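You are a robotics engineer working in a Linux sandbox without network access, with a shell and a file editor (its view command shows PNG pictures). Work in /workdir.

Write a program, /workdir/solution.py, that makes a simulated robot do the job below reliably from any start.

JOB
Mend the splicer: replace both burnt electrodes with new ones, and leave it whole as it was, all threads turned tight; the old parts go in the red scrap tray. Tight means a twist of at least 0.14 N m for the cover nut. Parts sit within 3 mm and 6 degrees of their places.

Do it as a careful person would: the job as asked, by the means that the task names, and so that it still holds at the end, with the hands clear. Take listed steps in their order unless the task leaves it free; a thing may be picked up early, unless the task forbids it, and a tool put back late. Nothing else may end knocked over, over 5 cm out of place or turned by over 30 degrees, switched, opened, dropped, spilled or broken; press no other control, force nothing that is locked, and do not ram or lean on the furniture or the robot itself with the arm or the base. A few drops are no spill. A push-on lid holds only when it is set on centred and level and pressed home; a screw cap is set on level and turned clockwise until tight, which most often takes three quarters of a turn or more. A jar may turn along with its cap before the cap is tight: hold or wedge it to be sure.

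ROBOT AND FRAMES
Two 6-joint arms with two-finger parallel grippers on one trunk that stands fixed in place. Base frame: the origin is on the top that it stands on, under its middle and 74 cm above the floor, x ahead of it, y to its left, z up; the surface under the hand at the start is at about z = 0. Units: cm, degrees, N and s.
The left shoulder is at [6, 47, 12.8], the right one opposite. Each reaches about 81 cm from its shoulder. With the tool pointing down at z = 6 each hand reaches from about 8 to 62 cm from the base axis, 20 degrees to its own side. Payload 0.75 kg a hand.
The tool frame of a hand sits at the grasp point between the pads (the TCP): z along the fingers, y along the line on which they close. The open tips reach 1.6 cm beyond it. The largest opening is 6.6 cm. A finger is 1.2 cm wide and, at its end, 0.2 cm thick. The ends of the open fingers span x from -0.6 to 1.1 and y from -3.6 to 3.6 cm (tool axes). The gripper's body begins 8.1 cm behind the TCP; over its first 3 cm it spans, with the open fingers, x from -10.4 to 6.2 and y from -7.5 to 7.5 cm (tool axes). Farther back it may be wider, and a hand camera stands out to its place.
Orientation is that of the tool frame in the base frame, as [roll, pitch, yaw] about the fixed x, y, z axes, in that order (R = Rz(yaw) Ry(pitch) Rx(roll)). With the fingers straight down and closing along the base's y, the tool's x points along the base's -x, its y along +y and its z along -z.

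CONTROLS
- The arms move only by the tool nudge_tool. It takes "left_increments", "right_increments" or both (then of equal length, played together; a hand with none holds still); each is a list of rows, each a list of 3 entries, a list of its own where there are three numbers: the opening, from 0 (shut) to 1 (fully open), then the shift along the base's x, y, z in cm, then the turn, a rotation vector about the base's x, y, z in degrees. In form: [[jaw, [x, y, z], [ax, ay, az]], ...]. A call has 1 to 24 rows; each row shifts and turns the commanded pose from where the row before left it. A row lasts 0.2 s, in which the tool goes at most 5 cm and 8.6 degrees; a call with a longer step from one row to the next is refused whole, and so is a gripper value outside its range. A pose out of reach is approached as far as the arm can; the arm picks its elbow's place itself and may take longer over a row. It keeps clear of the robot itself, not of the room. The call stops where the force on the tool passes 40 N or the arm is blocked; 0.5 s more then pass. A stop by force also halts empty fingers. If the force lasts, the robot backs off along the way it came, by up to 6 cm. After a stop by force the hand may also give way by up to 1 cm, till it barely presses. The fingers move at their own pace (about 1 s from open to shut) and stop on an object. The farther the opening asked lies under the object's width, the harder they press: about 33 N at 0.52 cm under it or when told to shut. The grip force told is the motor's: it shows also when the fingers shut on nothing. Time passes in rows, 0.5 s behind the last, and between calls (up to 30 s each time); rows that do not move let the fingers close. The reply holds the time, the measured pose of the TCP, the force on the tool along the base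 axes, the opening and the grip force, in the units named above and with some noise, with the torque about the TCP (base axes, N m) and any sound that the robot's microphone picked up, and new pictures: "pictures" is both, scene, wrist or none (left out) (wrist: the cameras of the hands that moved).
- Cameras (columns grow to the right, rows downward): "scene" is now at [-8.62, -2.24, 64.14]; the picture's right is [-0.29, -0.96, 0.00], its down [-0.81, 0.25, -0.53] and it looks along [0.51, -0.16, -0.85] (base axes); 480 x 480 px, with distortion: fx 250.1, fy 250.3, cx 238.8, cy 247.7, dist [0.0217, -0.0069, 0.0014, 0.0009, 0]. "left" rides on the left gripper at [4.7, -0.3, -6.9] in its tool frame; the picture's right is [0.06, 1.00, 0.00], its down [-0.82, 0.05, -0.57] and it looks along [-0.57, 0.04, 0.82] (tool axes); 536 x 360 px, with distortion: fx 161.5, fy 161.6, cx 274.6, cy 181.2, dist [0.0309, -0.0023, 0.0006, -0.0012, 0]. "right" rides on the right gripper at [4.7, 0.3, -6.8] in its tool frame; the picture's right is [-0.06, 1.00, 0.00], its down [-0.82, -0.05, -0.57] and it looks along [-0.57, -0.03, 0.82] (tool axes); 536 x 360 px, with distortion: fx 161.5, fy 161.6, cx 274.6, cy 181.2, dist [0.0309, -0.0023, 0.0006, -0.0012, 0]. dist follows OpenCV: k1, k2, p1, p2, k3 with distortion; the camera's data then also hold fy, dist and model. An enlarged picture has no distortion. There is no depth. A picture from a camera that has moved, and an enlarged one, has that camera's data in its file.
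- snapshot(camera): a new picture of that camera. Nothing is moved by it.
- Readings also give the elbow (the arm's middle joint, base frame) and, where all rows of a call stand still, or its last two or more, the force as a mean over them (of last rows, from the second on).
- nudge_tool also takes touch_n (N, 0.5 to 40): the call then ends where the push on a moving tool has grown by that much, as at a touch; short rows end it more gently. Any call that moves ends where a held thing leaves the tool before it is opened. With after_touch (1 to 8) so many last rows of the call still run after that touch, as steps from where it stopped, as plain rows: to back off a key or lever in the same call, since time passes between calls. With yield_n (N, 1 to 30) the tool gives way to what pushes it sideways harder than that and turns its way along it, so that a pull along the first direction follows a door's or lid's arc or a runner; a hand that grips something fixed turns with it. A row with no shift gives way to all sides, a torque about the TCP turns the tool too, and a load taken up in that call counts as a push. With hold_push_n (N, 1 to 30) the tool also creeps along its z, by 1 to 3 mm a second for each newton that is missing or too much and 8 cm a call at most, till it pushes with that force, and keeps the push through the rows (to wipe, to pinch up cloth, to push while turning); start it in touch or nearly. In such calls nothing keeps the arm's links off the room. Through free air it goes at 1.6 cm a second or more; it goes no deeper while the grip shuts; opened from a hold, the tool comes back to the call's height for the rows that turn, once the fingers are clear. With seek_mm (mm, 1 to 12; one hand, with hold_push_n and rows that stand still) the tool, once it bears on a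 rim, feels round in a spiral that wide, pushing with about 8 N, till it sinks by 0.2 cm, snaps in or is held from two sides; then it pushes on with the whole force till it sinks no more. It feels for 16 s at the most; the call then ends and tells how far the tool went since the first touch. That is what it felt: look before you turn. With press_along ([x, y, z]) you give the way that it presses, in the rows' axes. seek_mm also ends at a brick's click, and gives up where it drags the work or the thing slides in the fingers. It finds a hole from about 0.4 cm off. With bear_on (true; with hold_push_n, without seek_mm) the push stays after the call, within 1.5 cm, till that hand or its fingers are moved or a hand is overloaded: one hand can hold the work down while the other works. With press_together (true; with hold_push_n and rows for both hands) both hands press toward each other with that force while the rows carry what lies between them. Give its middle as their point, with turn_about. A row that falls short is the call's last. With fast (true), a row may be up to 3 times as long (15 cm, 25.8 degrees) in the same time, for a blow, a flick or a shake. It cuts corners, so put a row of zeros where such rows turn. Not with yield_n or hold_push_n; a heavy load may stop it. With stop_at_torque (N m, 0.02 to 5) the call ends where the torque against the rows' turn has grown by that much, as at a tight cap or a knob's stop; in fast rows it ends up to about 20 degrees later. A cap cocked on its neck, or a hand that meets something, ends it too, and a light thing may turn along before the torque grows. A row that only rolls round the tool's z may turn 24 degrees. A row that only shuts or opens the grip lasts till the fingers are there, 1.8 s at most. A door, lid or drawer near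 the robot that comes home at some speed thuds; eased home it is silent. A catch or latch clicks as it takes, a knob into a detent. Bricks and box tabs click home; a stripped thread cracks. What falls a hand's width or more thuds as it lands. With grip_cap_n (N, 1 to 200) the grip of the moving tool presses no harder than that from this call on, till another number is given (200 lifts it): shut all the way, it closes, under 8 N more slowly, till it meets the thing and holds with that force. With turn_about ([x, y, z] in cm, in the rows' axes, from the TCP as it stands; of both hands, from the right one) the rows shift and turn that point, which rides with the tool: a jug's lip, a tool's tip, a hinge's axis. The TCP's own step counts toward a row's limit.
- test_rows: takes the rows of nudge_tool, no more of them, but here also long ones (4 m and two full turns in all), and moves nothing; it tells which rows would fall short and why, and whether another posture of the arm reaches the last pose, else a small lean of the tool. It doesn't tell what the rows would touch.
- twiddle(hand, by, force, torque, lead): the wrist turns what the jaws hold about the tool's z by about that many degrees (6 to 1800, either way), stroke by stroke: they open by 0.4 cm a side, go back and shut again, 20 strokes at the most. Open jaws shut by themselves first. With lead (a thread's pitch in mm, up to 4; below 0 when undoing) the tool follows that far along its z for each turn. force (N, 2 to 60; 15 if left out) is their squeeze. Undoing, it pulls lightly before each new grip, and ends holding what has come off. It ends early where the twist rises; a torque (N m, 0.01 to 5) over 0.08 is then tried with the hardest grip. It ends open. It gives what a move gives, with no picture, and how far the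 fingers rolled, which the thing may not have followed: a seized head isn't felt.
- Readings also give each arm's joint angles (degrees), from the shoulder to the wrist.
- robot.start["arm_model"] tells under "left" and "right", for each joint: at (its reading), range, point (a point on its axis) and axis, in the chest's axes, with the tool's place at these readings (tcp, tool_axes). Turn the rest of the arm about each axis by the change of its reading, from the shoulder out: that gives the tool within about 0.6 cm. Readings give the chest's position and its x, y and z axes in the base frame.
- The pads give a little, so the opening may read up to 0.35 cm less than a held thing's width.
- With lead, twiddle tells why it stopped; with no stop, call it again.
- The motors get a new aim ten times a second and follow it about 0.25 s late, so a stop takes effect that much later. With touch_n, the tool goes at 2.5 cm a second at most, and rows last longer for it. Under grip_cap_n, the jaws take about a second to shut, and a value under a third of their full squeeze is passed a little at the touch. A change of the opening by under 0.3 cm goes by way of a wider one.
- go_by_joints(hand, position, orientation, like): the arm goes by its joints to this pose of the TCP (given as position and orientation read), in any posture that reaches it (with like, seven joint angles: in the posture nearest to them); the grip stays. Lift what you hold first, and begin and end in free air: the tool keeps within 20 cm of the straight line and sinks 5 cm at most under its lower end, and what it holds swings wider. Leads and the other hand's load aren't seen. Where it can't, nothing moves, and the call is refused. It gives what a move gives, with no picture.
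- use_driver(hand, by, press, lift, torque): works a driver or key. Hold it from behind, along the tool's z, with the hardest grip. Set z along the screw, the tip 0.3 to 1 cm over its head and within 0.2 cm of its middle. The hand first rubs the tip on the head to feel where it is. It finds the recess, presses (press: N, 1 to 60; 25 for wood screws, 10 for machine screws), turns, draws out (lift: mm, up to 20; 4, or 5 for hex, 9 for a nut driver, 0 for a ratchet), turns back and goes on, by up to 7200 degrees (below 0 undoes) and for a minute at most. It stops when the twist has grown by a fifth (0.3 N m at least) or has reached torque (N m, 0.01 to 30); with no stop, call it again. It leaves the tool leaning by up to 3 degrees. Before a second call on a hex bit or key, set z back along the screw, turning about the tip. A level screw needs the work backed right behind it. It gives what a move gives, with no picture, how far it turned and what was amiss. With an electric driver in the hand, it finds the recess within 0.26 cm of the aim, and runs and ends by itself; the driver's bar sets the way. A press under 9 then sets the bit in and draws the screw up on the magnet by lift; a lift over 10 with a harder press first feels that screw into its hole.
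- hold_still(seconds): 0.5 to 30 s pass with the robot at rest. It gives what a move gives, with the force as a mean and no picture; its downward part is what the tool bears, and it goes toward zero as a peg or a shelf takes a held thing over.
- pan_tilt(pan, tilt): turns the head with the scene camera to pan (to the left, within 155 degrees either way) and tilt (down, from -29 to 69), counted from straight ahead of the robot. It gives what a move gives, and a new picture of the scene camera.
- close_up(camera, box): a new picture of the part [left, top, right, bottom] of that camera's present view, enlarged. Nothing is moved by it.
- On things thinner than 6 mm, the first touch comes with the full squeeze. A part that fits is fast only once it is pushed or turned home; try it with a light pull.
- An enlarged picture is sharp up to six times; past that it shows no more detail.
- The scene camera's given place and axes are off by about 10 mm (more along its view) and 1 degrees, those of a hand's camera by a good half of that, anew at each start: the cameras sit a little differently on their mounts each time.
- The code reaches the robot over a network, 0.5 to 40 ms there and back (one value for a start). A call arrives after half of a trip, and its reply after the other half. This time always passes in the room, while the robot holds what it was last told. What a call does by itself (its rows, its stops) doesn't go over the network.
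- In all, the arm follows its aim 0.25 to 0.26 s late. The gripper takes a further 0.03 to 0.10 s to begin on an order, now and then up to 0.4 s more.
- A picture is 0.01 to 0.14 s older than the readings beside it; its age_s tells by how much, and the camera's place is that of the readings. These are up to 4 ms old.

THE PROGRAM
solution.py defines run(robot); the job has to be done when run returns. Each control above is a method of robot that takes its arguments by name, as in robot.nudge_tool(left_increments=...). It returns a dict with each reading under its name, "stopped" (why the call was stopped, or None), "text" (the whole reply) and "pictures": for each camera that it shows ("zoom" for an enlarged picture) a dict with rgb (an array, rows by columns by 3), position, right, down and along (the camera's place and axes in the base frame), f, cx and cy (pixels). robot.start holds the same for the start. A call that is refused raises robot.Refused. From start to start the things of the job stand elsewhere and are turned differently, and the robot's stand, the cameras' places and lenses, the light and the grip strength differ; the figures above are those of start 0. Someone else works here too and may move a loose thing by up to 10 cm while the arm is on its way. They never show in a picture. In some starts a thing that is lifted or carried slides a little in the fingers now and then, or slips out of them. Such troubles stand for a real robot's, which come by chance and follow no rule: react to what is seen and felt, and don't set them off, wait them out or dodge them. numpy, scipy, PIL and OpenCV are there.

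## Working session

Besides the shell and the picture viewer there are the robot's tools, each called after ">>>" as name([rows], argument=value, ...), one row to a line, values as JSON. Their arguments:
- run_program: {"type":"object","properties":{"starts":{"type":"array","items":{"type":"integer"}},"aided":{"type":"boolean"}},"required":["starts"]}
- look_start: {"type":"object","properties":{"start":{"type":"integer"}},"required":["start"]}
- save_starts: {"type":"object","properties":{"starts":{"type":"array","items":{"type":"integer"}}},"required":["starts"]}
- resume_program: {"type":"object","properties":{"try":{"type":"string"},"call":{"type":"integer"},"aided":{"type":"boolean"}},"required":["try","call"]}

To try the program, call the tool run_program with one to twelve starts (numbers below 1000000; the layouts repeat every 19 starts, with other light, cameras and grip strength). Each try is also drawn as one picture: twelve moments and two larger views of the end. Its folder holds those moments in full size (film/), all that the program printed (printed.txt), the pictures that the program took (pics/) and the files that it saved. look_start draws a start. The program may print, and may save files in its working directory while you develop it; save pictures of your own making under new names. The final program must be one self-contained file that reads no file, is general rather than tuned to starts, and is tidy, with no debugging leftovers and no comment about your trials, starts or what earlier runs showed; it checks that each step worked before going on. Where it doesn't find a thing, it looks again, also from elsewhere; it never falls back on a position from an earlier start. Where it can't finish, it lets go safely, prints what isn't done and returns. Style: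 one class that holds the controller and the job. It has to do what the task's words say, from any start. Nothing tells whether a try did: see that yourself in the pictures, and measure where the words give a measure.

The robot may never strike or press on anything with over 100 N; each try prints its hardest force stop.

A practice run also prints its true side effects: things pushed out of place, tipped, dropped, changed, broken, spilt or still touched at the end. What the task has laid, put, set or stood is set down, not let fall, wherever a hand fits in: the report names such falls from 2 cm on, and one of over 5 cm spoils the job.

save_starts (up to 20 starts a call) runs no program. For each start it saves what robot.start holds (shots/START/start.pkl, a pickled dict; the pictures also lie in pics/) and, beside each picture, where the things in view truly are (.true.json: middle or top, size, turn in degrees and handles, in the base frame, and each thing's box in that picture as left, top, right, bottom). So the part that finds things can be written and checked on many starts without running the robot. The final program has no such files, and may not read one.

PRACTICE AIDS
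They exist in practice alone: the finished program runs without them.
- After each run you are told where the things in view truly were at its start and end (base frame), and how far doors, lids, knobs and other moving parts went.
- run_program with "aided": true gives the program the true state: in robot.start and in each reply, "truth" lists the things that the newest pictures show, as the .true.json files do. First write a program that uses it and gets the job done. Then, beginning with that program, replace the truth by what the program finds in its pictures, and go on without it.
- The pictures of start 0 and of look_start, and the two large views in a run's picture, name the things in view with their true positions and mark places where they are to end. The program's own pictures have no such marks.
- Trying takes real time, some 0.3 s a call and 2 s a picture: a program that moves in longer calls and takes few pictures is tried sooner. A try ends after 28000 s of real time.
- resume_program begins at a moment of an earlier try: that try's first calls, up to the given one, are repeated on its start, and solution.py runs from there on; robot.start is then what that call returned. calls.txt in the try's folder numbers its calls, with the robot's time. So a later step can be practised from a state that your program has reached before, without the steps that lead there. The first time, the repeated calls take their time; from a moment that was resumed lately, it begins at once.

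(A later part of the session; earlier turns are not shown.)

```bash
cd /workdir && cat src/c_arm.py && sed -n 1,330p src/d_job.py
```

```text
# ---------------------------------------------------------------- the arms

JOINTS = [0, 1, 3, 4, 5, 6]
UPPER_ARM, BEND, FOREARM, WRIST = 30.596, np.radians(11.23), 30.0, 19.98
LIMITS = np.radians([(-170, -100, 25, -170, 10, -171), (170, 68, 175, 170, 123, 171)])
FULL_OPENING = 6.6
HAND = wireframe([box(3.5, 7.5, (-11.1, -8.1)), box((-10.4, -3.5), 2.3, (-13.5, -8.1)),
                  box((3.5, 6.4), 2.3, (-11, -6.3)), box(2.3, 5.5, (-8.1, -5.5))], 3.0)


def make_arm(name, side, start):
    """An arm. Its joint angles q are counted alike for both arms: waist, shoulder, elbow, forearm, pitch, roll."""
    axes = np.transpose([(0.06 * side, 0.998, 0), (-0.817, 0.049 * side, -0.575), (-0.574, 0.035 * side, 0.818)])
    shoulder = np.add(start['arm_model'][name]['point'][1], start['chest position'])
    return NS(name=name, on=None, shoulder=shoulder, signs=np.array([-side, 1, 1, -side, 1, -side]),
              home=pose((shoulder[0] + 28, shoulder[1], 33), DOWN), lean=np.zeros(3), jaw=1.0,
              eye=pose((4.7, -0.3 * side, -6.8), Rot.from_matrix(axes).as_matrix()),
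              lens=make_view(start['pictures'][name]))


def at_home(arm):
    return np.linalg.norm(arm.T[:3, 3] - arm.home[:3, 3]) < 2


def forward(arm, q):
    """The tool's pose as it is read, the elbow and the wrist."""
    waist, shoulder, elbow, twist, pitch, roll = np.moveaxis(q, -1, 0)
    first = arm.shoulder + UPPER_ARM * (about(2, waist) @ about(1, shoulder + BEND))[..., 2]
    forearm = about(2, waist) @ about(1, shoulder + elbow)
    second = first + FOREARM * forearm[..., 2]
    R = forearm @ about(2, twist) @ about(1, pitch) @ about(2, roll)
    return pose(second + WRIST * R[..., 2], R), first, second


def inverse(arm, T):
    """The joint angles at which the tool's pose is read as T; they break the limits where T is out of reach."""
    x, y, z = np.moveaxis(T[..., :3, 3] - WRIST * T[..., :3, 2] - arm.shoulder, -1, 0)
    waist, out = np.arctan2(y, x), np.hypot(x, y)
    fold = np.arccos(np.clip((out ** 2 + z ** 2 - UPPER_ARM ** 2 - FOREARM ** 2) / (2 * UPPER_ARM * FOREARM), -1, 1))
    upper = np.arctan2(out, z) - np.arctan2(FOREARM * np.sin(fold), UPPER_ARM + FOREARM * np.cos(fold))
    M = (about(2, waist) @ about(1, upper + fold)).swapaxes(-1, -2) @ T[..., :3, :3]
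    return np.stack([waist, upper - BEND, fold + BEND, np.arctan2(M[..., 1, 2], M[..., 0, 2]),
                     np.arccos(np.clip(M[..., 2, 2], -1, 1)), np.arctan2(M[..., 2, 1], -M[..., 2, 0])], -1)


def reachable(q):
    return ((q > LIMITS[0]) & (q < LIMITS[1])).all(-1)


def polar(arm, p):
    """How far from the shoulder's axis a point lies, and in which direction."""
    x, y, _ = np.moveaxis(p - arm.shoulder, -1, 0)
    return np.hypot(x, y), np.arctan2(y, x)


def leaned(arm, T, sign=1):
    """The tool's true pose from the one that is read (sign 1), or the other way (sign -1)."""
    _, bearing = polar(arm, T[..., :3, 3])
    return pose(T[..., :3, 3], turn(sign * about(2, bearing) @ arm.lean) @ T[..., :3, :3])


def solve(arm, T):
    return inverse(arm, leaned(arm, T, -1))


def backed(T, height):
    """The tool's pose drawn back along its fingers."""
    return T @ pose((0, 0, -height))


def dead_band(arm, q):
    """The middle and half the width of the range in which each joint's aim may lie without moving the joint."""
    reach, _ = polar(arm, forward(arm, q)[0][:3, 3])
    return (np.radians([0, -0.021 * reach, -0.5, 0, 0, 0]),
            np.radians([0.12, 0.1 + 0.015 * reach, 0.47, 0.18, 0.3, 0.13]))


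def joint_path(corners):
    """Joint angles in small steps along straight lines through the corners."""
    steps = np.radians([3, 3, 4, 6, 6, 7])
    return np.vstack([corners[0]] + [np.linspace(a, b, int(np.abs((b - a) / steps).max()) + 2)[1:]
                                     for a, b in zip(corners, corners[1:])])


def raised(arm, q, height, most):
    """Corners of a path from q up to the height, with the tool upright, and from there in to a reach of most."""
    p = forward(arm, q)[0][:3, 3]
    reach, bearing = polar(arm, p)
    reach = np.clip(reach, 21, [99, most])
    upright = at(arm.shoulder[0] + reach * np.cos(bearing), arm.shoulder[1] + reach * np.sin(bearing),
                 max(p[2], height), np.degrees(bearing - q[5])) @ pose(R=DOWN)
    corners = solve(arm, upright)
    corners[:, 5] = q[5]
    return list(corners[reachable(corners)])


def strain(arm, T):
    """How awkward tool poses are: far out, close to the arm's own foot, or with the wrist wound up."""
    q = solve(arm, np.stack([T, backed(T, HOVER)]))
    reach, _ = polar(arm, T[..., :3, 3])
    body, _ = polar(arm, backed(T, 8.1)[..., :3, 3])
    cost = ((reach - 32).clip(0) / 13) ** 4 + ((20 - body).clip(0) / 2) ** 2 + (q[0, ..., 5] / np.radians(160)) ** 4
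    return np.where(reachable(q).all(0) & (body > 15), cost, np.inf)


def clearance(arm, q, width, load, solids):
    """For each row of joint angles the room left between the solids and the arm with its load (points in the
    tool's frame); below zero where they come too close, or the hand to the table."""
    T, elbow, wrist = forward(arm, q)
    T = leaned(arm, T)
    ends = np.vstack([wireframe(fingers(width), 1.5), load])
    tool = np.vstack([ends, HAND]) @ T[:, :3, :3].swapaxes(1, 2) + T[:, None, :3, 3]
    shoulder, hinge = np.broadcast_to(arm.shoulder, elbow.shape), 3.8 * about(2, q[:, 0])[..., 1]
    links = np.concatenate([np.linspace(a, b, 8, axis=1) for a, b in (
        (shoulder, elbow), (elbow - hinge, elbow + hinge), (elbow, wrist), (wrist, backed(T, 13)[:, :3, 3]))], 1)
    margins = np.repeat([0.2, 0.6, 2.8], [len(ends), len(HAND), links.shape[1]])
    room = (distance(np.concatenate([tool, links], 1), solids) - margins).min(1)
    return np.where(tool[:, len(ends):, 2].min(1) > 1.5, room, -9.0)


def as_rows(arm, aims, longest=(4.8, 8.4, 23.0)):
    """The rows of nudge_tool that lead from the arm's present aim through these; longest holds a row's most for
    a shift, a turn and a mere roll."""
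    poses, rows = forward(arm, np.vstack([arm.aim, aims]))[0], []
    for A, B in zip(poses, poses[1:]):
        d = gap(A, B)
        shift, turned = np.linalg.norm(d[:3]), np.degrees(np.linalg.norm(d[3:]))
        rolling = shift < 1e-3 and np.linalg.norm(np.cross(d[3:], B[:3, 2])) < 1e-4
        n = int(max(shift / longest[0], turned / longest[2 if rolling else 1])) + 1
        rows += [[float(arm.jaw), (d[:3] / n).tolist(), np.degrees(d[3:] / n).tolist()]] * n
    return rows


# ---------------------------------------------------------------- the controller and the job

HOVER, NEAR = 5.0, 1.6
LOST, ROUGH, FINE = (2.0, 1.5, 4.0, 5.0), (1.0, 0.4, 0.8, 4.0), (0.2, 0.2, 0.7, 1.5)
FALLEN = (0.5, 0.5, 8.0, 8.0)
CONFIRMED = 0.5
TRIES = 14
EMPTY, KNURL = 0.5, 1.85  # the least openings at which the fingers hold anything, and a nut by its head
TIGHT = 0.14
WIGGLE = ((0, 0), (1, 0), (-1, 0), (0, 1), (0, -1), (2, 0), (-2, 0), (0, 2), (0, -2))
SIDES = (None, 0, 120, 240)
NO_LOAD = np.zeros((0, 3))
DECK_GRID = np.dstack(np.broadcast_arrays(*np.ogrid[-10:10:0.1, -10:10:0.1], 0.8))
Setback = RuntimeError  # raised where a step did not work out


class SplicerRepair:
    def __init__(self, robot):
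        self.robot, self.troubles = robot, (Setback, robot.Refused)
        self.snapped = True
        self.arms = [make_arm('left', 1, robot.start), make_arm('right', -1, robot.start)]
        self.absorb(robot.start)
        for arm in self.arms:
            self.synchronise(arm)
        self.splicer, self.tray, self.holder, self.leaflet = make_splicer(), make_tray(), make_holder(), make_leaflet()
        self.hood, self.bridge = make_hood(), make_bridge()
        sides = (('first', 1), ('second', -1))
        self.nuts = [make_nut(f'{which} cover nut', side) for which, side in sides]
        self.covers = [make_cover(f'{which} electrode cover', side) for which, side in sides]
        self.burnt = [make_electrode(f'{which} burnt electrode', side, BROWN, SOOT) for which, side in sides]
        self.new = [make_electrode(f'{which} new electrode', side, WHITE, WHITE) for which, side in sides]
        fitted = [self.hood, self.bridge, *self.nuts, *self.covers, *self.burnt]
        for item in fitted:
            item.on, item.T = self.splicer, item.seat
        self.things = [self.leaflet, self.splicer, self.tray, self.holder, *self.new, *fitted]
        self.stand = make_stand(self.arms)
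        self.head = self.table = self.outset = None
        self.misses, self.finds, self.barred = [], [], set()
        self.head_error = np.zeros(3)

    # ------------------------------------------------------------ moving an arm

    def listen(self, reply):
        """Notes whether the hood was last heard to snap in or to pop off."""
        heard = str(reply.get('heard'))
        if 'snap' in heard or 'pop' in heard:
            self.snapped = heard.rfind('snap') > heard.rfind('pop')
        return reply

    def absorb(self, reply):
        for arm in self.arms:
            R = Rot.from_euler('xyz', reply[arm.name + '_orientation'], degrees=True).as_matrix()
            read = pose(reply[arm.name + '_position'], R)
            arm.q, arm.T = inverse(arm, read), leaned(arm, read)
            arm.width, arm.twist = reply[arm.name + '_gripper_width'], reply[arm.name + '_torque'][2]
            arm.force = np.array(reply[arm.name + '_ft_force'])
        return self.listen(reply)

    def synchronise(self, arm):
        """Gives the arm an absolute aim at the place where it rests, so that the aim is known from here on."""
        aim = arm.q + dead_band(arm, arm.q)[0]
        T = forward(arm, aim)[0]
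        try:
            self.absorb(self.robot.go_by_joints(
                hand=arm.name, position=T[:3, 3].tolist(),
                orientation=Rot.from_matrix(T[:3, :3]).as_euler('xyz', degrees=True).tolist(),
                like=np.insert(np.degrees(arm.q) * arm.signs, 2, 0).tolist()))
            arm.aim = aim
        except self.robot.Refused:
            arm.aim = arm.q

    def send(self, arm, aims, **options):
        """Sends the arm through these aims (joint angles). False if a twist stopped it, as was asked for."""
        rows, due = as_rows(arm, aims), forward(arm, arm.aim)[0][:3, 3]
        for chunk in (rows[first:first + 24] for first in range(0, len(rows), 24)):
            reply = self.absorb(self.robot.nudge_tool(**{arm.name + '_increments': chunk}, **options))
            due = due + np.sum([shift for _, shift, _ in chunk], 0)
            if reply['stopped'] or np.linalg.norm(arm.T[:3, 3] - due) > 4:
                self.synchronise(arm)
                if 'stop_at_torque' in options and 'torque' in str(reply['stopped']):
                    return False
                raise Setback(f'the {arm.name} arm was stopped: {reply["stopped"] or "it fell short"}')
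        arm.aim = aims[-1]
        return True

    def follow(self, arm, path, gain=0.45):
        """Moves through these joint angles, with each joint's aim a dead band ahead of it. The true aim drifts from
        the one that is reckoned, so this share of what is missing at the end is put down to that."""
        path = np.vstack([arm.q, path])
        sides = np.sign(np.diff(path, axis=0)) * (np.ptp(path, axis=0) > np.radians(0.04))
        bands = [dead_band(arm, q) for q in path]
        self.send(arm, [q + middle + side * half
                        for q, (middle, half), side in zip(path, bands, np.vstack([0.8 * sides[0], sides]))])
        if np.linalg.norm(forward(arm, path[-1])[0][:3, 3] - arm.T[:3, 3]) > 1.2:
            self.synchronise(arm)
            raise Setback(f'the {arm.name} hand did not get to where it was sent')
        arm.aim = arm.aim - gain * (path[-1] - arm.q)

    def line(self, arm, goal, step=1.5, gain=0.45):
        d = gap(arm.T, goal)
        n = int(max(np.linalg.norm(d[:3]) / step, np.degrees(np.linalg.norm(d[3:])) / 6)) + 1
        path = solve(arm, blend(arm.T, goal, np.arange(1, n + 1) / n))
        if not (np.abs(path - LIMITS.mean(0)) < np.ptp(LIMITS, axis=0) / 2 + np.radians(2)).all():
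            raise Setback(f'a place is out of the {arm.name} arm\'s reach')
        self.follow(arm, path, gain)

    def relax(self, arm):
        """Sets each joint's aim to the middle of its dead band, where it neither pushes nor creeps."""
        self.send(arm, [arm.q + dead_band(arm, arm.q)[0]])

    def roll(self, arm, angle, rate=22.0, **options):
        """Turns the hand alone to this angle of its last joint, by rate degrees a row."""
        goal = np.r_[arm.aim[:5], np.radians(angle)]
        n = int(np.degrees(abs(goal[5] - arm.aim[5])) / rate) + 1
        return self.send(arm, np.linspace(arm.aim, goal, n + 1)[1:], **options)

    def settle(self, arm, goal, point=TIPS, within=0.07, height=0.13):
        """Brings a point that rides with the tool to where it lies when the tool is at the goal."""
        for attempt in range(12):
            error = apply(goal, point) - apply(arm.T, point)
            turned = np.degrees(np.linalg.norm(gap(arm.T, goal)[3:]))
            if max(np.hypot(*error[:2]) / within, abs(error[2]) / height, turned / 0.8) < 1 + max(attempt - 4, 0) / 4:
                return
            self.line(arm, goal)
        raise Setback(f'the {arm.name} hand does not come to its place')

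    def lower(self, arm, goal, step=0.4):
        """Goes to the goal in short stages; how far short of it the tool meets something. A tool that lags behind
        but feels nothing is given a push, since its joints may merely stick."""
        start, way, forces = arm.T, goal[:3, 3] - arm.T[:3, 3], []
        n = int(np.linalg.norm(way) / step) + 1
        way /= np.linalg.norm(way)
        for stage in blend(start, goal, np.arange(1, n + 1) / n):
            self.line(arm, stage, 0.25, 0.25)
            forces.append(-arm.force @ way)
            reached, felt = arm.T[:3, 3], forces[-1] - forces[0]
            lags = (stage[:3, 3] - reached) @ way > 0.25
            if felt > (5 if lags else 14):
                break
            if lags:
                self.line(arm, pose(0.3 * way) @ stage, 0.25, 0)
                if (arm.T[:3, 3] - reached) @ way < 0.12:
                    break
                reached = arm.T[:3, 3]
        self.relax(arm)
        return (goal[:3, 3] - reached) @ way

    def open(self, arm, width):
        if abs(arm.jaw * FULL_OPENING - width) > 0.01:
            arm.jaw = width / FULL_OPENING
            self.send(arm, [arm.aim])

    def shut(self, arm, item, grasp):
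        self.relax(arm)
        arm.jaw = 0.0
        self.send(arm, [arm.aim], grip_cap_n=item.squeeze)
        if abs(arm.width + 0.09 - grasp.width) > grasp.slack:
            raise Setback(f'the fingers did not get hold of the {item.name}')

    # ------------------------------------------------------------ planning

    def load_of(self, arm):
        return next((item for item in self.things if item.on is arm), None)

    def known(self):
        return [item for item in self.things if item.T is not None and (item.on is None or item.on.T is not None)]

    def seated(self, item):
        """Whether a part sits on its guides in the splicer, and does not merely lie on the deck."""
        return item.on is self.splicer and apart(item.T, item.seat) < 0.45 and upright(item.T) \
            and item.T[2, 3] < item.seat[2, 3] + item.entry + 0.3

    def fallen(self, item):
        return not self.seated(item) if item.on is self.splicer else not upright(where(item))

    def detail(self, *spared):
        """The solids of the splicer and of what is on it."""
        return [s for item in self.known() if self.splicer in (item, item.on) and item not in spared
                for s in placed(item.model, where(item))]

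    def obstacles(self, *spared):
        """The solids to keep clear of. Sparing the splicer spares what sits in it."""
        return self.stand + [s for item in self.known() if item not in spared and item.on not in self.arms
                             and not (item.on is self.splicer and item.on in spared)
                             for s in placed(item.bulk, where(item))]

    def cost(self, arm, T, width, load, solids):
        """How awkward and how cramped these tool poses are, and the way down to them; infinite where they fail."""
        cost = strain(arm, T)
        able = np.isfinite(cost)
        if able.any():
            room = np.minimum(*(clearance(arm, solve(arm, backed(T[able], height)), width, load, solids)
                                for height in (0, HOVER)))
            cost[able] += np.where(room > 0, (3 - room).clip(0) ** 2, np.inf)
        return cost

    def paths(self, arm, end):
        """Joint paths to these joint angles that keep clear of all things: the low and roomy ones first."""
        item, solids, found = self.load_of(arm), self.obstacles(), []
        load = apply(item.T, wireframe(item.bulk, 2.0)) if item else NO_LOAD
        for height, most in product((0, 14, 18, 22, 26, 30, 34), (60, 44, 32)):
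            path = joint_path([arm.q, *raised(arm, arm.q, height, most), *raised(arm, end, height, most)[::-1], end])
            room = clearance(arm, path, arm.width, load, solids)
            if room.min() > min(room[0], room[-1], 0.3) - 0.3:
                found.append((((4 - room).clip(0) ** 2).sum() + 0.05 * len(path) + 0.05 * height, path))
                found.sort(key=lambda entry: entry[0])
            if room.min() > min(room[0], room[-1], 4) - 0.1:
                yield found.pop(0)[1]
        yield from (path for _, path in found)

    def route(self, arm, goal, onward=0.0):
        """A joint path to the goal on which the arm also keeps clear of the robot itself, and from whose end it can
        go onward along its fingers; None if there is none."""
        end, beyond = solve(arm, goal), solve(arm, backed(goal, -onward))
        for path in self.paths(arm, end) if reachable(end) else ():
            aims = np.vstack([path[np.linspace(0, len(path) - 1, 16).astype(int)[1:]], beyond])
            verdict = self.robot.test_rows(**{arm.name + '_increments': as_rows(arm, aims, (50, 120, 120))})['text']
            if 'fall short' not in verdict:
                return path
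            if 'no clear posture' in verdict:
                break
        return None

    def go(self, arm, goal):
        path = self.route(arm, goal)
        if path is None:
            raise Setback(f'there is no free way for the {arm.name} arm')
        self.follow(arm, path[1:])

    def make_way(self, arm=None):
        """Takes all other arms to their homes."""
        for other in self.arms:
            if other is not arm and not at_home(other):
                self.go(other, other.home)

    def travel(self, arm, goal):
        self.make_way(arm)
        self.go(arm, goal)

    def can_approach(self, arm, goal):
        self.make_way(arm)
        return self.route(arm, backed(goal, HOVER), HOVER + 0.3) is not None

    def places(self, item, carrier):
        """Where a part may be put, in the frame of what carries it: its seat, the tray's floor or the free mat."""
        if carrier is self.splicer:
            return item.seat[None]
        if carrier is self.tray:
            x, y, yaw = np.transpose(list(product(np.linspace(-3, 3, 5), (-1.3, 0, 1.3), range(0, 360, 30))))
            places = at(x, y, carrier.floor, yaw)
            corners = places[:, :2, :3] @ item.corners.T + places[:, :2, 3:]
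            return places[(np.abs(corners).max(2) < (4.4, 3.0)).all(1)]
        spots = self.table.places[::3, ::3][self.table.room[::3, ::3] > item.radius + 2.5]
        spots = spots[distance(spots + [0, 0, 0.2], self.obstacles()) > item.radius + 2]
        x, y, _ = np.repeat(spots, 4, 0).T
        return at(x, y, 0, np.tile([0, 90, 180, 270], len(spots)))

    def put_costs(self, arm, item, grasp, carrier, places):
        T = where(carrier) @ places @ grasp.held
        cost = self.cost(arm, T, grasp.opening, apply(inv(grasp.held), wireframe(item.bulk, 2.0)),
                         self.obstacles(item, carrier))
        if carrier is self.tray:
            cost[self.cost(arm, T, grasp.opening, NO_LOAD, placed(carrier.walls, carrier.T)) == np.inf] = np.inf
        if carrier is None:
            reach, _ = polar(arm, T[:, :3, 3])
            room = distance(places[:, :3, 3] * [1, 1, 0] + [0, 0, 0.2], self.obstacles(item)) - item.radius
            cost += ((26 - reach).clip(0) / 3) ** 2 + (5 - room).clip(0) ** 2
            cost += np.linalg.norm(T[:, :2, 3] - self.splicer.T[:2, 3], axis=1) / 15
        return cost

    def pick_costs(self, arm, item, grasps):
        """What it costs to take a part up by each of these grasps; more along a line on which that has failed."""
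        T = where(item) @ np.array([grasp.T for grasp in grasps])
        cost = self.cost(arm, T, max(grasp.opening for grasp in grasps), NO_LOAD, self.obstacles(item, item.on))
        misses = sum(np.abs(T[:, :3, 1] @ line) > 0.9 for line in self.misses)
        return cost + [grasp.cost for grasp in grasps] + 5 * misses

    def picks(self, item, carrier):
        """The arms and grasps by which a part can be taken up for this goal, or is held, each with its cost. It takes
        a usual grasp to get it out of the splicer or into it."""
        if item.on in self.arms:
            return [(0.0, item.on, grasp(inv(item.T), item.on.width, min(item.on.width + 1.3, FULL_OPENING)))]
        if self.seated(item) or carrier is self.splicer:
            grasps = [] if self.fallen(item) else item.grasps
        else:
            grasps = makeshifts(item, self.detail(item) if item.on is self.splicer else [])
        picks = [(cost, arm, option) for arm in self.arms if grasps
                 for cost, option in zip(self.pick_costs(arm, item, grasps), grasps)
                 if cost < np.inf and (arm.name, sketch(where(item) @ option.T)) not in self.barred]
        picks.sort(key=lambda pick: -pick[0])
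        return list({(arm.name, sketch(option.held)): (cost, arm, option) for cost, arm, option in picks}.values())

    def carries(self, item, carrier, places, sequels=None):
        """The ways to take a part to one of the places. Each has its stops, where an arm must be able to get, and these
        begin with that of the place's sequel."""
        picks, sequels = self.picks(item, carrier), sequels or [NS(cost=0.0, stops=[])] * len(places)
        if carrier is self.splicer:
            options = [(cost, arm, grasp, np.eye(4)) for cost, arm, grasp in picks if fits_in(item, grasp.held)]
        else:
            options = [(cost + extra, arm, grasp, stance) for cost, arm, grasp in picks
                       for extra, stance in stances(item, grasp.held)]
        for cost, arm, grasp, stance in sorted(options, key=lambda option: option[0])[:40]:
            first = [] if item.on is arm else [(arm, where(item) @ grasp.T)]
            ends = places @ stance
            for put, place, goal, sequel in zip(self.put_costs(arm, item, grasp, carrier, ends), ends,
                                                where(carrier) @ ends @ grasp.held, sequels):
                if put < np.inf:
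                    yield NS(cost=cost + put + sequel.cost, arm=arm, grasp=grasp, carrier=carrier, place=place,
                             stops=[*sequel.stops, (arm, goal), *first])

    def relays(self, item, carrier):
        """The ways to take a part to a spot on the mat, from which a hand can take it on to its goal."""
        spots, places, sequels = self.places(item, None), self.places(item, carrier), {}
        for arm, grasp in product(self.arms, item.grasps):
            last = self.put_costs(arm, item, grasp, carrier, places)
            if last.min() < np.inf and self.can_approach(arm, where(carrier) @ places[last.argmin()] @ grasp.held):
                for k, cost in enumerate(self.put_costs(arm, item, grasp, None, spots) + last.min() + grasp.cost + 2):
                    if cost < (sequels[k].cost if k in sequels else np.inf):
                        sequels[k] = NS(cost=cost, stops=[(arm, spots[k] @ grasp.T)])
        return list(self.carries(item, None, spots[list(sequels)], list(sequels.values())))

    def ways(self, item, carrier):
        """The ways to take a part to its goal, or to a spot from which it can get there; the best first."""
        direct = sorted(self.carries(item, carrier, self.places(item, carrier)), key=lambda way: way.cost)
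        yield from (way for way in direct if way.cost < 10)
        others = [way for way in direct if way.cost >= 10] + (self.relays(item, carrier) if carrier else [])
        yield from sorted(others, key=lambda way: way.cost)

    def plan(self, item, carrier):
        """The best way on which the arms can get to all its stops. Each round brings other grasps in place of those
```

```bash
cd /workdir && sed -n 330,690p src/d_job.py
```

```text
        """The best way on which the arms can get to all its stops. Each round brings other grasps in place of those
        that are barred."""
        self.barred = set()
        for way in (way for _ in range(3) for way in self.ways(item, carrier)):
            stops = {(arm.name, sketch(goal)): (arm, goal) for arm, goal in way.stops}
            if len(self.barred) < 300 and self.barred.isdisjoint(stops):
                failed = next((key for key, stop in stops.items() if not self.can_approach(*stop)), None)
                if failed is None:
                    return way
                self.barred.add(failed)
        raise Setback(f'there is no way to take the {item.name} to its place')

    # ------------------------------------------------------------ looking

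    def look(self, arm, point=None, zoom=2.0):
        """An enlarged picture round a point, from a hand's camera or (arm None) from the head's."""
        lens = arm.lens if arm else self.head
        if arm:
            lens.T = arm.T @ arm.eye
        half = lens.size / 2 / zoom
        middle = np.clip(pixels(lens, apply(arm.T, (0.3, 0, 6)) if point is None else point), half, lens.size - half)
        reply = self.listen(self.robot.close_up(camera=arm.name if arm else 'scene',
                                                box=np.r_[middle - half, middle + half].astype(int).tolist()))
        view = make_view(reply['pictures']['zoom'])
        view.T = lens.T
        if arm:
            view.fingers = placed(fingers(arm.width), arm.T)
        return view

    def setting(self, view, item, T, riders=()):
        """The solids near a thing at this pose, but for those of its riders, and the colour behind them."""
        others = [s for other in self.known() if other not in (item, self.tray, self.leaflet, *riders)
                  and apart(where(other), T) < other.radius + item.radius + 4
                  for s in placed(other.model, where(other))]
        return others + view.fingers, RED if self.carrier_at(item, T[:3, 3]) is self.tray else MAT

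    def match(self, view, item, prior, spread, loose=None):
        """Fits a thing along with all that sits on it, but for the part that may be loose. Which way up a loose nut
        stands shows by its hole, as long as the fingers are not close by."""
        riders = [other for other in self.things if other.on is item and other is not loose]
        model = looks(item, prior) + [s for other in riders for s in placed(other.model, other.T)]
        result = fit(view, model, prior, spread, item.cue.patch, *self.setting(view, item, prior, riders))
        if item in self.nuts and view.fingers and spread is not FINE and item.on not in self.arms \
                and abs(up := result.T[2, 2]) > 0.9 and apart(result.T, self.splicer.T @ item.seat) > 1:
            result.quality *= (unevenness(view, result.T @ pose(item.cue.patch * (up > 0))) < 0.05) == (up > 0)
        return result

    def track(self, view, item, spread, loose=None):
        """Updates a thing's pose from a picture; False if the picture does not confirm it."""
        result = self.match(view, item, where(item), spread, loose)
        if result.doubt > 8:
            result = max(result, self.match(view, item, result.T, spread, loose), key=lambda found: found.quality)
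        if result.quality > CONFIRMED:
            item.T = inv(where(item.on)) @ result.T
        return result.quality > CONFIRMED

    def carrier_at(self, item, place):
        """What a part at this place rests on; None for the table."""
        if item.seat is not None and place[2] > DECK_HEIGHT - 2:
            return self.splicer
        for carrier in (self.holder, self.tray):
            if carrier.T is not None and item.radius < 3 and \
                    distance(np.array([*place[:2], carrier.T[2, 3] + 0.3]), placed(carrier.bulk, carrier.T)) < 0:
                return carrier
        return None

    def over_table(self, places):
        """Those of the places that lie within the table's outline."""
        cells = np.round(places[:, :2] - self.table.places[0, 0, :2]).astype(int).clip(0, len(self.table.top) - 1)
        return places[self.table.top[cells[:, 0], cells[:, 1]]]

    def on_table(self, view, item, cue, centre, half):
        """The places on the table over which a picture may show a thing's patch, the likeliest first."""
        places = self.over_table(blobs(view, cue, np.r_[centre[:2], cue.patch[2] - item.corners[:, 2].min()], half))
        screens = [(other.bulk, inv(view.T) @ other.T) for other in (self.leaflet, self.splicer)
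                   if other is not item and other.T is not None]
        depth = apply(inv(view.T), places)[:, 2]
        return places[cast(screens, rays(view, pixels(view, places)))[0] > depth + 2] * [1, 1, 0]

    def candidates(self, view, item, cue, centre, half, leads):
        """The places round the centre at which a thing may stand, the likeliest first."""
        places = self.on_table(view, item, cue, centre, half)
        if item.T is not None:
            last = apply(where(item), cue.patch)
            last[2] = apply(where(item), item.corners)[:, 2].min() if item.on is self.splicer else 0.0
            ranks = np.r_[np.arange(len(places)), 1.5] + np.r_[np.linalg.norm(places - last, axis=1).clip(0, 14), 0]
            places = np.vstack([places, last])[np.argsort(ranks)]
        places = np.vstack([*leads, places[:14]])
        if item in self.new and self.holder.T is not None:
            grid = list(product(np.linspace(-3.6, 3.6, 7), np.linspace(-3, 3, 6), [0]))
            places = np.vstack([places, apply(self.holder.T, grid)])
        return places[np.linalg.norm(places[:, :2] - centre[:2], axis=1) < half]

    def taken(self, item, place):
        """Whether another part is known to be at this place; in the splicer only one of the same kind counts."""
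        return any(other is not item and other.seat is not None and item.seat is not None
                   and (other.on is not self.splicer or other.cue.size == item.cue.size)
                   and np.linalg.norm(place - where(other)[:3, 3]) < 1.3 for other in self.known())

    def credible(self, view, item, result, centre):
        """Whether a fit in a search round the centre shows the thing itself, and not something else that is known."""
        if result.quality < (0.76 if item in self.new + self.burnt else 0.6) or self.taken(item, result.T[:3, 3]):
            return False
        carrier = self.carrier_at(item, result.T[:3, 3])
        if item.seat is None or carrier is self.splicer:
            return True
        if carrier is self.holder:
            return item in self.new or self.carrier_at(item, centre) is carrier
        return novelty(view, looks(item, result.T), result.T, *self.setting(view, item, result.T)) > 0.35

    def guesses(self, item, cue, place):
        """The poses in which a thing may lie at a place. It stands upright at the start, and in its seat."""
        carrier = self.carrier_at(item, place)
        floor = carrier.T[2, 3] + carrier.floor if carrier in (self.holder, self.tray) else place[2]
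        in_seat = carrier is self.splicer and np.allclose(place, foot(item, carrier.T @ item.seat))
        for rest in item.rests[:1 if item.T is None or in_seat else None]:
            stance, span = standing(item, rest), item.turns if rest[2, 2] > 0.99 else 360
            patch = cue.patch if rest[2, 2] > 0.99 else apply(stance, item.corners).mean(0)
            last = carrier.T @ item.seat if in_seat else np.eye(4) if item.T is None else where(item)
            for yaw in sorted(np.arange(-span / 2, span / 2, 30), key=abs) or [0]:
                yield at(*place[:2], floor, yaw + heading(last)) @ at(*-patch[:2]) @ stance

    def find(self, arm, item, centre, half, leads=(), spread=(0.4, 0.3, 0.8, 12.0)):
        """Searches round the centre for a thing, with a hand's camera or the head's, and first at the leads; False if
        it is not seen."""
        wide, view, found = self.look(arm, centre, 1.0), None, []
        cue = self.hood.cue if self.hood.on is item else item.cue
        if self.carrier_at(item, centre) is self.splicer and leads:
            before = self.splicer.T
            self.track(wide, self.splicer, ROUGH, item)
            leads = apply(self.splicer.T @ inv(before), leads)
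        for place in self.candidates(wide, item, cue, centre, half, leads):
            if self.taken(item, place):
                continue
            if view is None or np.abs(pixels(view, place) / view.size - 0.5).max() > 0.18:
                width = wide.f * item.radius / np.linalg.norm(place - wide.T[:3, 3])
                view = self.look(arm, place, np.clip(wide.size[1] / (3.5 * width), 1.0, 2.5 if arm else 6.0))
            doubts = (0.6, 0.6, 14.0, 12.0) if place[2] > 5 else (spread[0] + cue.size / 12, *spread[1:])
            results = [self.match(view, item, prior, doubts) for prior in self.guesses(item, cue, place)]
            found += [result for result in results if self.credible(view, item, result, centre)]
            if any(result.quality > 0.85 and result.support > 12 for result in found):
                break
        if found:
            T = max(found, key=evidence).T
            if arm is None and item.seat is None:
                T = grounded(item, T, wide.T[:3, 3])
            item.on = self.carrier_at(item, T[:3, 3])
            item.T = inv(where(item.on)) @ T
        return bool(found)

    def vantage(self, arm, point, side=None):
        """A pose in free air from which a hand's camera sees the point, at best from this side; None if there is
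        none."""
        back, yaw = (grid.ravel() for grid in np.meshgrid([4, 9, 14, 20, 27], np.arange(0, 360, 20)))
        T = tips(point[0] - back * np.cos(np.radians(yaw)), point[1] - back * np.sin(np.radians(yaw)),
                 point[2] + 3 + back / 4, yaw)
        cost = self.cost(arm, T, FULL_OPENING, NO_LOAD, self.obstacles()) + back / 2
        cost += 50 * ~in_sight(point, (backed(T, HOVER) @ arm.eye)[:, :3, 3], self.obstacles())
        cost += 0 if side is None else 4 * np.cos(np.radians(yaw - side))
        return backed(T[cost.argmin()], HOVER) if cost.min() < np.inf else None

    def peer(self, point, side=None):
        """Takes the nearest hand that can get there to a vantage over the point; that arm, or None."""
        for arm in sorted(self.arms, key=lambda arm: polar(arm, point)[0]):
            goal = self.vantage(arm, point, side)
            self.make_way(arm)
            if goal is not None and self.route(arm, goal) is not None:
                self.open(arm, FULL_OPENING)
                self.go(arm, goal)
                return arm
        return None

    def search(self, item):
        """Looks for a thing with the head's camera, and then with the hands' from one place after another."""
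        self.make_way()
        if self.find(None, item, self.table.middle, 75) and item.on is not self.splicer and not self.fallen(item):
            return
        last = self.table.middle if item.T is None else where(item)[:3, 3]
        points = self.table.places[10::20, 10::20][self.table.top[10::20, 10::20]]
        points = sorted(points, key=lambda point: np.linalg.norm(point - last))[:10]
        close = [] if item.T is None else [(last + [0, 0, 1], side) for side in SIDES]
        for point, side in close + [(point + [0, 0, 12], None) for point in points]:
            arm = self.peer(point, side)
            if arm and self.find(arm, item, point, 18):
                return
        raise Setback(f'the {item.name} is nowhere to be seen')

    def survey(self, things):
        """Charts the table with the head's camera, and notes where it shows these things. A part that has not moved
        keeps the finer pose that it had."""
        self.make_way()
        self.head = make_view(self.listen(self.robot.pan_tilt(pan=0, tilt=69))['pictures']['scene'])
        self.head.T[:3, 3] -= self.head_error
        view = self.look(None, np.zeros(3), 1.0)
        mat, places = chart(view, mat_mask(view), np.array([10.0, 0.0, 0.0]), 70, 1.0)
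        top = hull_of(mat > 0.5)
        self.table = NS(places=places, top=top, middle=places[top].mean(0),
                        room=cv2.distanceTransform(np.uint8(mat > 0.3), cv2.DIST_L2, 5))
        self.leaflet.T = silhouette_fit(view, self.leaflet.model, paper_mask(view, places[top]),
                                        places[::8, ::8][top[::8, ::8]])
        for item in things:
            before = NS(on=item.on, T=item.T)
            self.find(None, item, *((self.table.middle, 75) if item.T is None else (where(item)[:3, 3], 14)))
            if item.seat is not None and not shifted(where(before), where(item)):
                item.on, item.T = before.on, before.T

    def observe(self, arm, item, spread):
        """Updates the pose of a thing before the hand, and of what it sits on. If the splicer or the tray is not where
        it was, the hand's camera searches round that place. Returns the picture."""
        view = self.look(arm)
        root = self.splicer if self.seated(item) else item
        for other in (self.tray, self.holder, self.splicer):
            if spread is ROUGH and other is not root and other.T is not None and apart(other.T, where(item)) < 10:
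                self.track(view, other, ROUGH, item)
        loose = None if spread is ROUGH or item is self.hood else item
        if not self.track(view, root, FALLEN if self.fallen(root) else spread, loose) \
                and not (spread is ROUGH and root.seat is None and self.find(arm, root, root.T[:3, 3], 13)):
            raise Setback(f'the {root.name} is not where it was')
        if root is self.splicer:
            self.level(arm, view)
        if root is not item and not self.track(view, item, (0.25, 0.2, 1.5, 3.0)):
            raise Setback(f'the {item.name} is not seen in the splicer')
        return view

    def level(self, arm, view):
        """Corrects the hand's lean by the splicer's tilt as this view showed it, since the splicer stands level."""
        change = np.cross(self.splicer.T[:3, 2], [0, 0, 1])
        correction = pose(arm.T[:3, 3], turn(change)) @ pose(-arm.T[:3, 3])
        arm.lean = arm.lean + about(2, -polar(arm, arm.T[:3, 3])[1]) @ change
        arm.T, view.T, self.splicer.T = correction @ arm.T, correction @ view.T, correction @ self.splicer.T
        view.fingers = placed(fingers(arm.width), arm.T)

    def calibrate_eye(self, arm):
        """Finds where a hand's camera truly sits, by the fingers in its picture."""
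        for width in (4.4, 3.0, 5.4):
            self.open(arm, width)
            view = self.look(arm, apply(arm.T, TIPS), 2.6)
            view.T = arm.eye
            rough = max((fit(view, fingers(width), pose(depth * view.T[:3, 2]), (0.45, 0.45, 0.4, 0.4), TIPS, [], GREY)
                         for depth in (-1.5, 0, 1.5)), key=merit)
            result = fit(view, fingers(width), pose(apply(rough.T, TIPS) - TIPS), (0.2, 0.2, 0.4, 0.4), TIPS, [], GREY)
            if result.quality > 0.75:
                arm.eye = inv(result.T) @ arm.eye
                return
        raise Setback(f'the {arm.name} camera does not show its fingers')

    def calibrate_lean(self, arm):
        """Finds how a hand truly leans, by a look at the splicer, if it can get near that."""
        top = apply(self.splicer.T, self.hood.cue.patch)
        goal = self.vantage(arm, top - [0, 0, 1.5])
        if goal is None:
            return
        self.open(arm, FULL_OPENING)
        self.travel(arm, goal)
        if not self.find(arm, self.splicer, top, 14, spread=LOST):
            raise Setback(f'the {arm.name} camera does not show the splicer')
        for spread in ((0.5, 0.5, 3.0, 2.0), (0.3, 0.3, 1.5, 1.0)):
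            view = self.look(arm, apply(self.splicer.T, (0, 0, 2)), 1.5)
            self.track(view, self.splicer, spread)
            self.level(arm, view)

    # ------------------------------------------------------------ looking for a lost part

    def glance(self, item):
        """What the head's camera shows of the table, and of the deck on a grid that rides with the splicer. With that
        go the camera's place in the splicer's frame, the part's place, and how far each cell lies from the part."""
        self.make_way()
        view = self.look(None, self.splicer.T[:3, 3], 4.5)
        view.T = inv(self.match(view, self.splicer, self.splicer.T, ROUGH).T) @ view.T
        uv = pixels(view, DECK_GRID)
        own = [(item.model, inv(view.T) @ item.T)] if item.on is self.splicer else []
        clear = np.isinf(cast(own, rays(view, uv).reshape(-1, 3))[0]).reshape(uv.shape[:2])
        return NS(table=self.look(None, np.zeros(3), 1.0), eye=view.T[:3, 3], place=foot(item, where(item)),
                  deck=sample(features(cv2.GaussianBlur(view.rgb, (0, 0), 1.0)), uv),
                  margin=cv2.distanceTransform(np.uint8(clear), cv2.DIST_L2, 3).clip(0, 100) / 10)

    def landings(self, item, eye, points):
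        """The places at which a part stands, if the eye sees it in line with one of these points."""
        solids = [s for other in self.known() if other not in (item, self.tray)
                  for s in placed(other.model, where(other))]
        places = [landing(eye, point, item.cue.patch[2] / 2, solids) for point in points]
        return list(self.over_table(np.reshape(places, (-1, 3))))

    def leads(self, item):
        """Where a part may have come to lie, by what has changed since its move began: on the deck (in the splicer's
        frame, and its seat last), and elsewhere. Near the place that it left, a change must be more than a shadow."""
        now = self.glance(item)
        then = self.outset = self.outset or now
        change = (differences(then.deck, now.deck) / np.interp(then.margin, [2, 3], [1.2, 0.3])).clip(0, 1) ** 2
        cells = DECK_GRID[peaks(cv2.GaussianBlur(change * (then.margin > 0.3), (0, 0), 5), 15, 0.25)][:4]
        near = self.landings(item, apply(self.splicer.T, now.eye), apply(self.splicer.T, cells))
        far = self.landings(item, self.head.T[:3, 3], changes(then.table, now.table))
        inside = [apply(inv(self.splicer.T), place) for place in near if self.carrier_at(item, place) is self.splicer]
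        outside = [place for place in far + near
                   if place[2] < 6 and np.linalg.norm(place - then.place) > item.radius + 1]
        return inside + [foot(item, item.seat)], spaced(outside, 3)[:5]

    def hidden(self, item):
        """A few free places on the table that the head's camera cannot see, those nearest to the part first."""
        places, solids = self.table.places[self.table.top] + [0, 0, 0.8], self.obstacles(item)
        places = places[(distance(places, solids) > 0.5) & ~in_sight(self.head.T[:3, 3], places, solids)] * [1, 1, 0]
        return spaced(places[np.argsort(np.linalg.norm(places - where(item)[:3, 3], axis=1))], 8)[:6]

    def retrieve(self, item, dropped):
        """Looks for a part with the hands' cameras: where something has changed, where it was, and where the head's
        camera cannot see; False if it is not seen. A spot at which it was twice found in vain comes last."""
        inside, outside = self.leads(item)
        groups = (([] if dropped else [foot(item, where(item))], 13), (outside, item.radius + 3),
                  ([apply(self.splicer.T, inside[0]), self.outset.place], 13), (self.hidden(item), 7))
        spots = spaced([np.r_[place, half] for places, half in groups for place in places], 2)
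        spots.sort(key=lambda spot: sum(np.linalg.norm(spot[:3] - place) < 3 for place in self.finds) > 1)
        for spot, side in product(spots, SIDES):
            place, half = spot[:3], spot[3]
            leads = list(apply(self.splicer.T, inside)) if self.carrier_at(item, place) is self.splicer else [place]
            arm = self.peer(place + [0, 0, item.cue.patch[2]], side)
            if arm and self.find(arm, item, place, half, leads, (0.8, 0.3, 0.8, 12.0)):
                self.finds.append(place)
                return True
        return False

    # ------------------------------------------------------------ picking and putting

    def pick(self, way, item):
        """Takes a part up; False if it has moved so far that another way may be better."""
        arm, grasp, before = way.arm, way.grasp, where(item)
        self.misses.append((before @ grasp.T)[:3, 1])
        self.open(arm, grasp.opening)
        self.travel(arm, backed(before @ grasp.T, HOVER))
        self.observe(arm, item, ROUGH)
        if shifted(before, where(item)) or strain(arm, where(item) @ grasp.T) == np.inf:
            self.misses.pop()
            return False
        self.line(arm, backed(steadied(item, where(item)) @ grasp.T, NEAR))
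        self.observe(arm, item, FINE)
        lying, seated = steadied(item, where(item)), self.seated(item)
        self.settle(arm, backed(lying @ grasp.T, NEAR - 0.3), within=0.12, height=0.3)
        short = self.lower(arm, lying @ grasp.T, 0.5)
        if short > 0.45:
            raise Setback(f'the fingers met something on their way to the {item.name}')
        if seated and item in self.nuts:
            self.unscrew(arm, item)
            item.T = pose(apply(inv(arm.T), where(item)[:3, 3]), inv(grasp.T)[:3, :3])
        else:
            self.settle(arm, backed(lying @ grasp.T, short if short > 0.2 else 0), within=0.1)
            self.shut(arm, item, grasp)
            item.T = inv(arm.T) @ lying @ grasp.T @ inv(grasp.held)
        rise, item.on = item.entry + 0.3 if item.on is self.splicer else 0.0, arm
        self.snapped &= item is not self.hood
        if rise:
            self.line(arm, at(z=rise) @ arm.T, 0.3)
        self.line(arm, backed(arm.T, HOVER - rise), 0.8)
        self.check_grip(arm, item)
        self.misses.clear()
        return True

    def check_grip(self, arm, item, least=EMPTY):
        if arm.width < least:
            raise Setback(f'the {item.name} slid out of the fingers')

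    def check_hold(self, arm, view, item):
        """Updates how a part lies in the fingers, where it may have slid or swung round; False if it has swung."""
```

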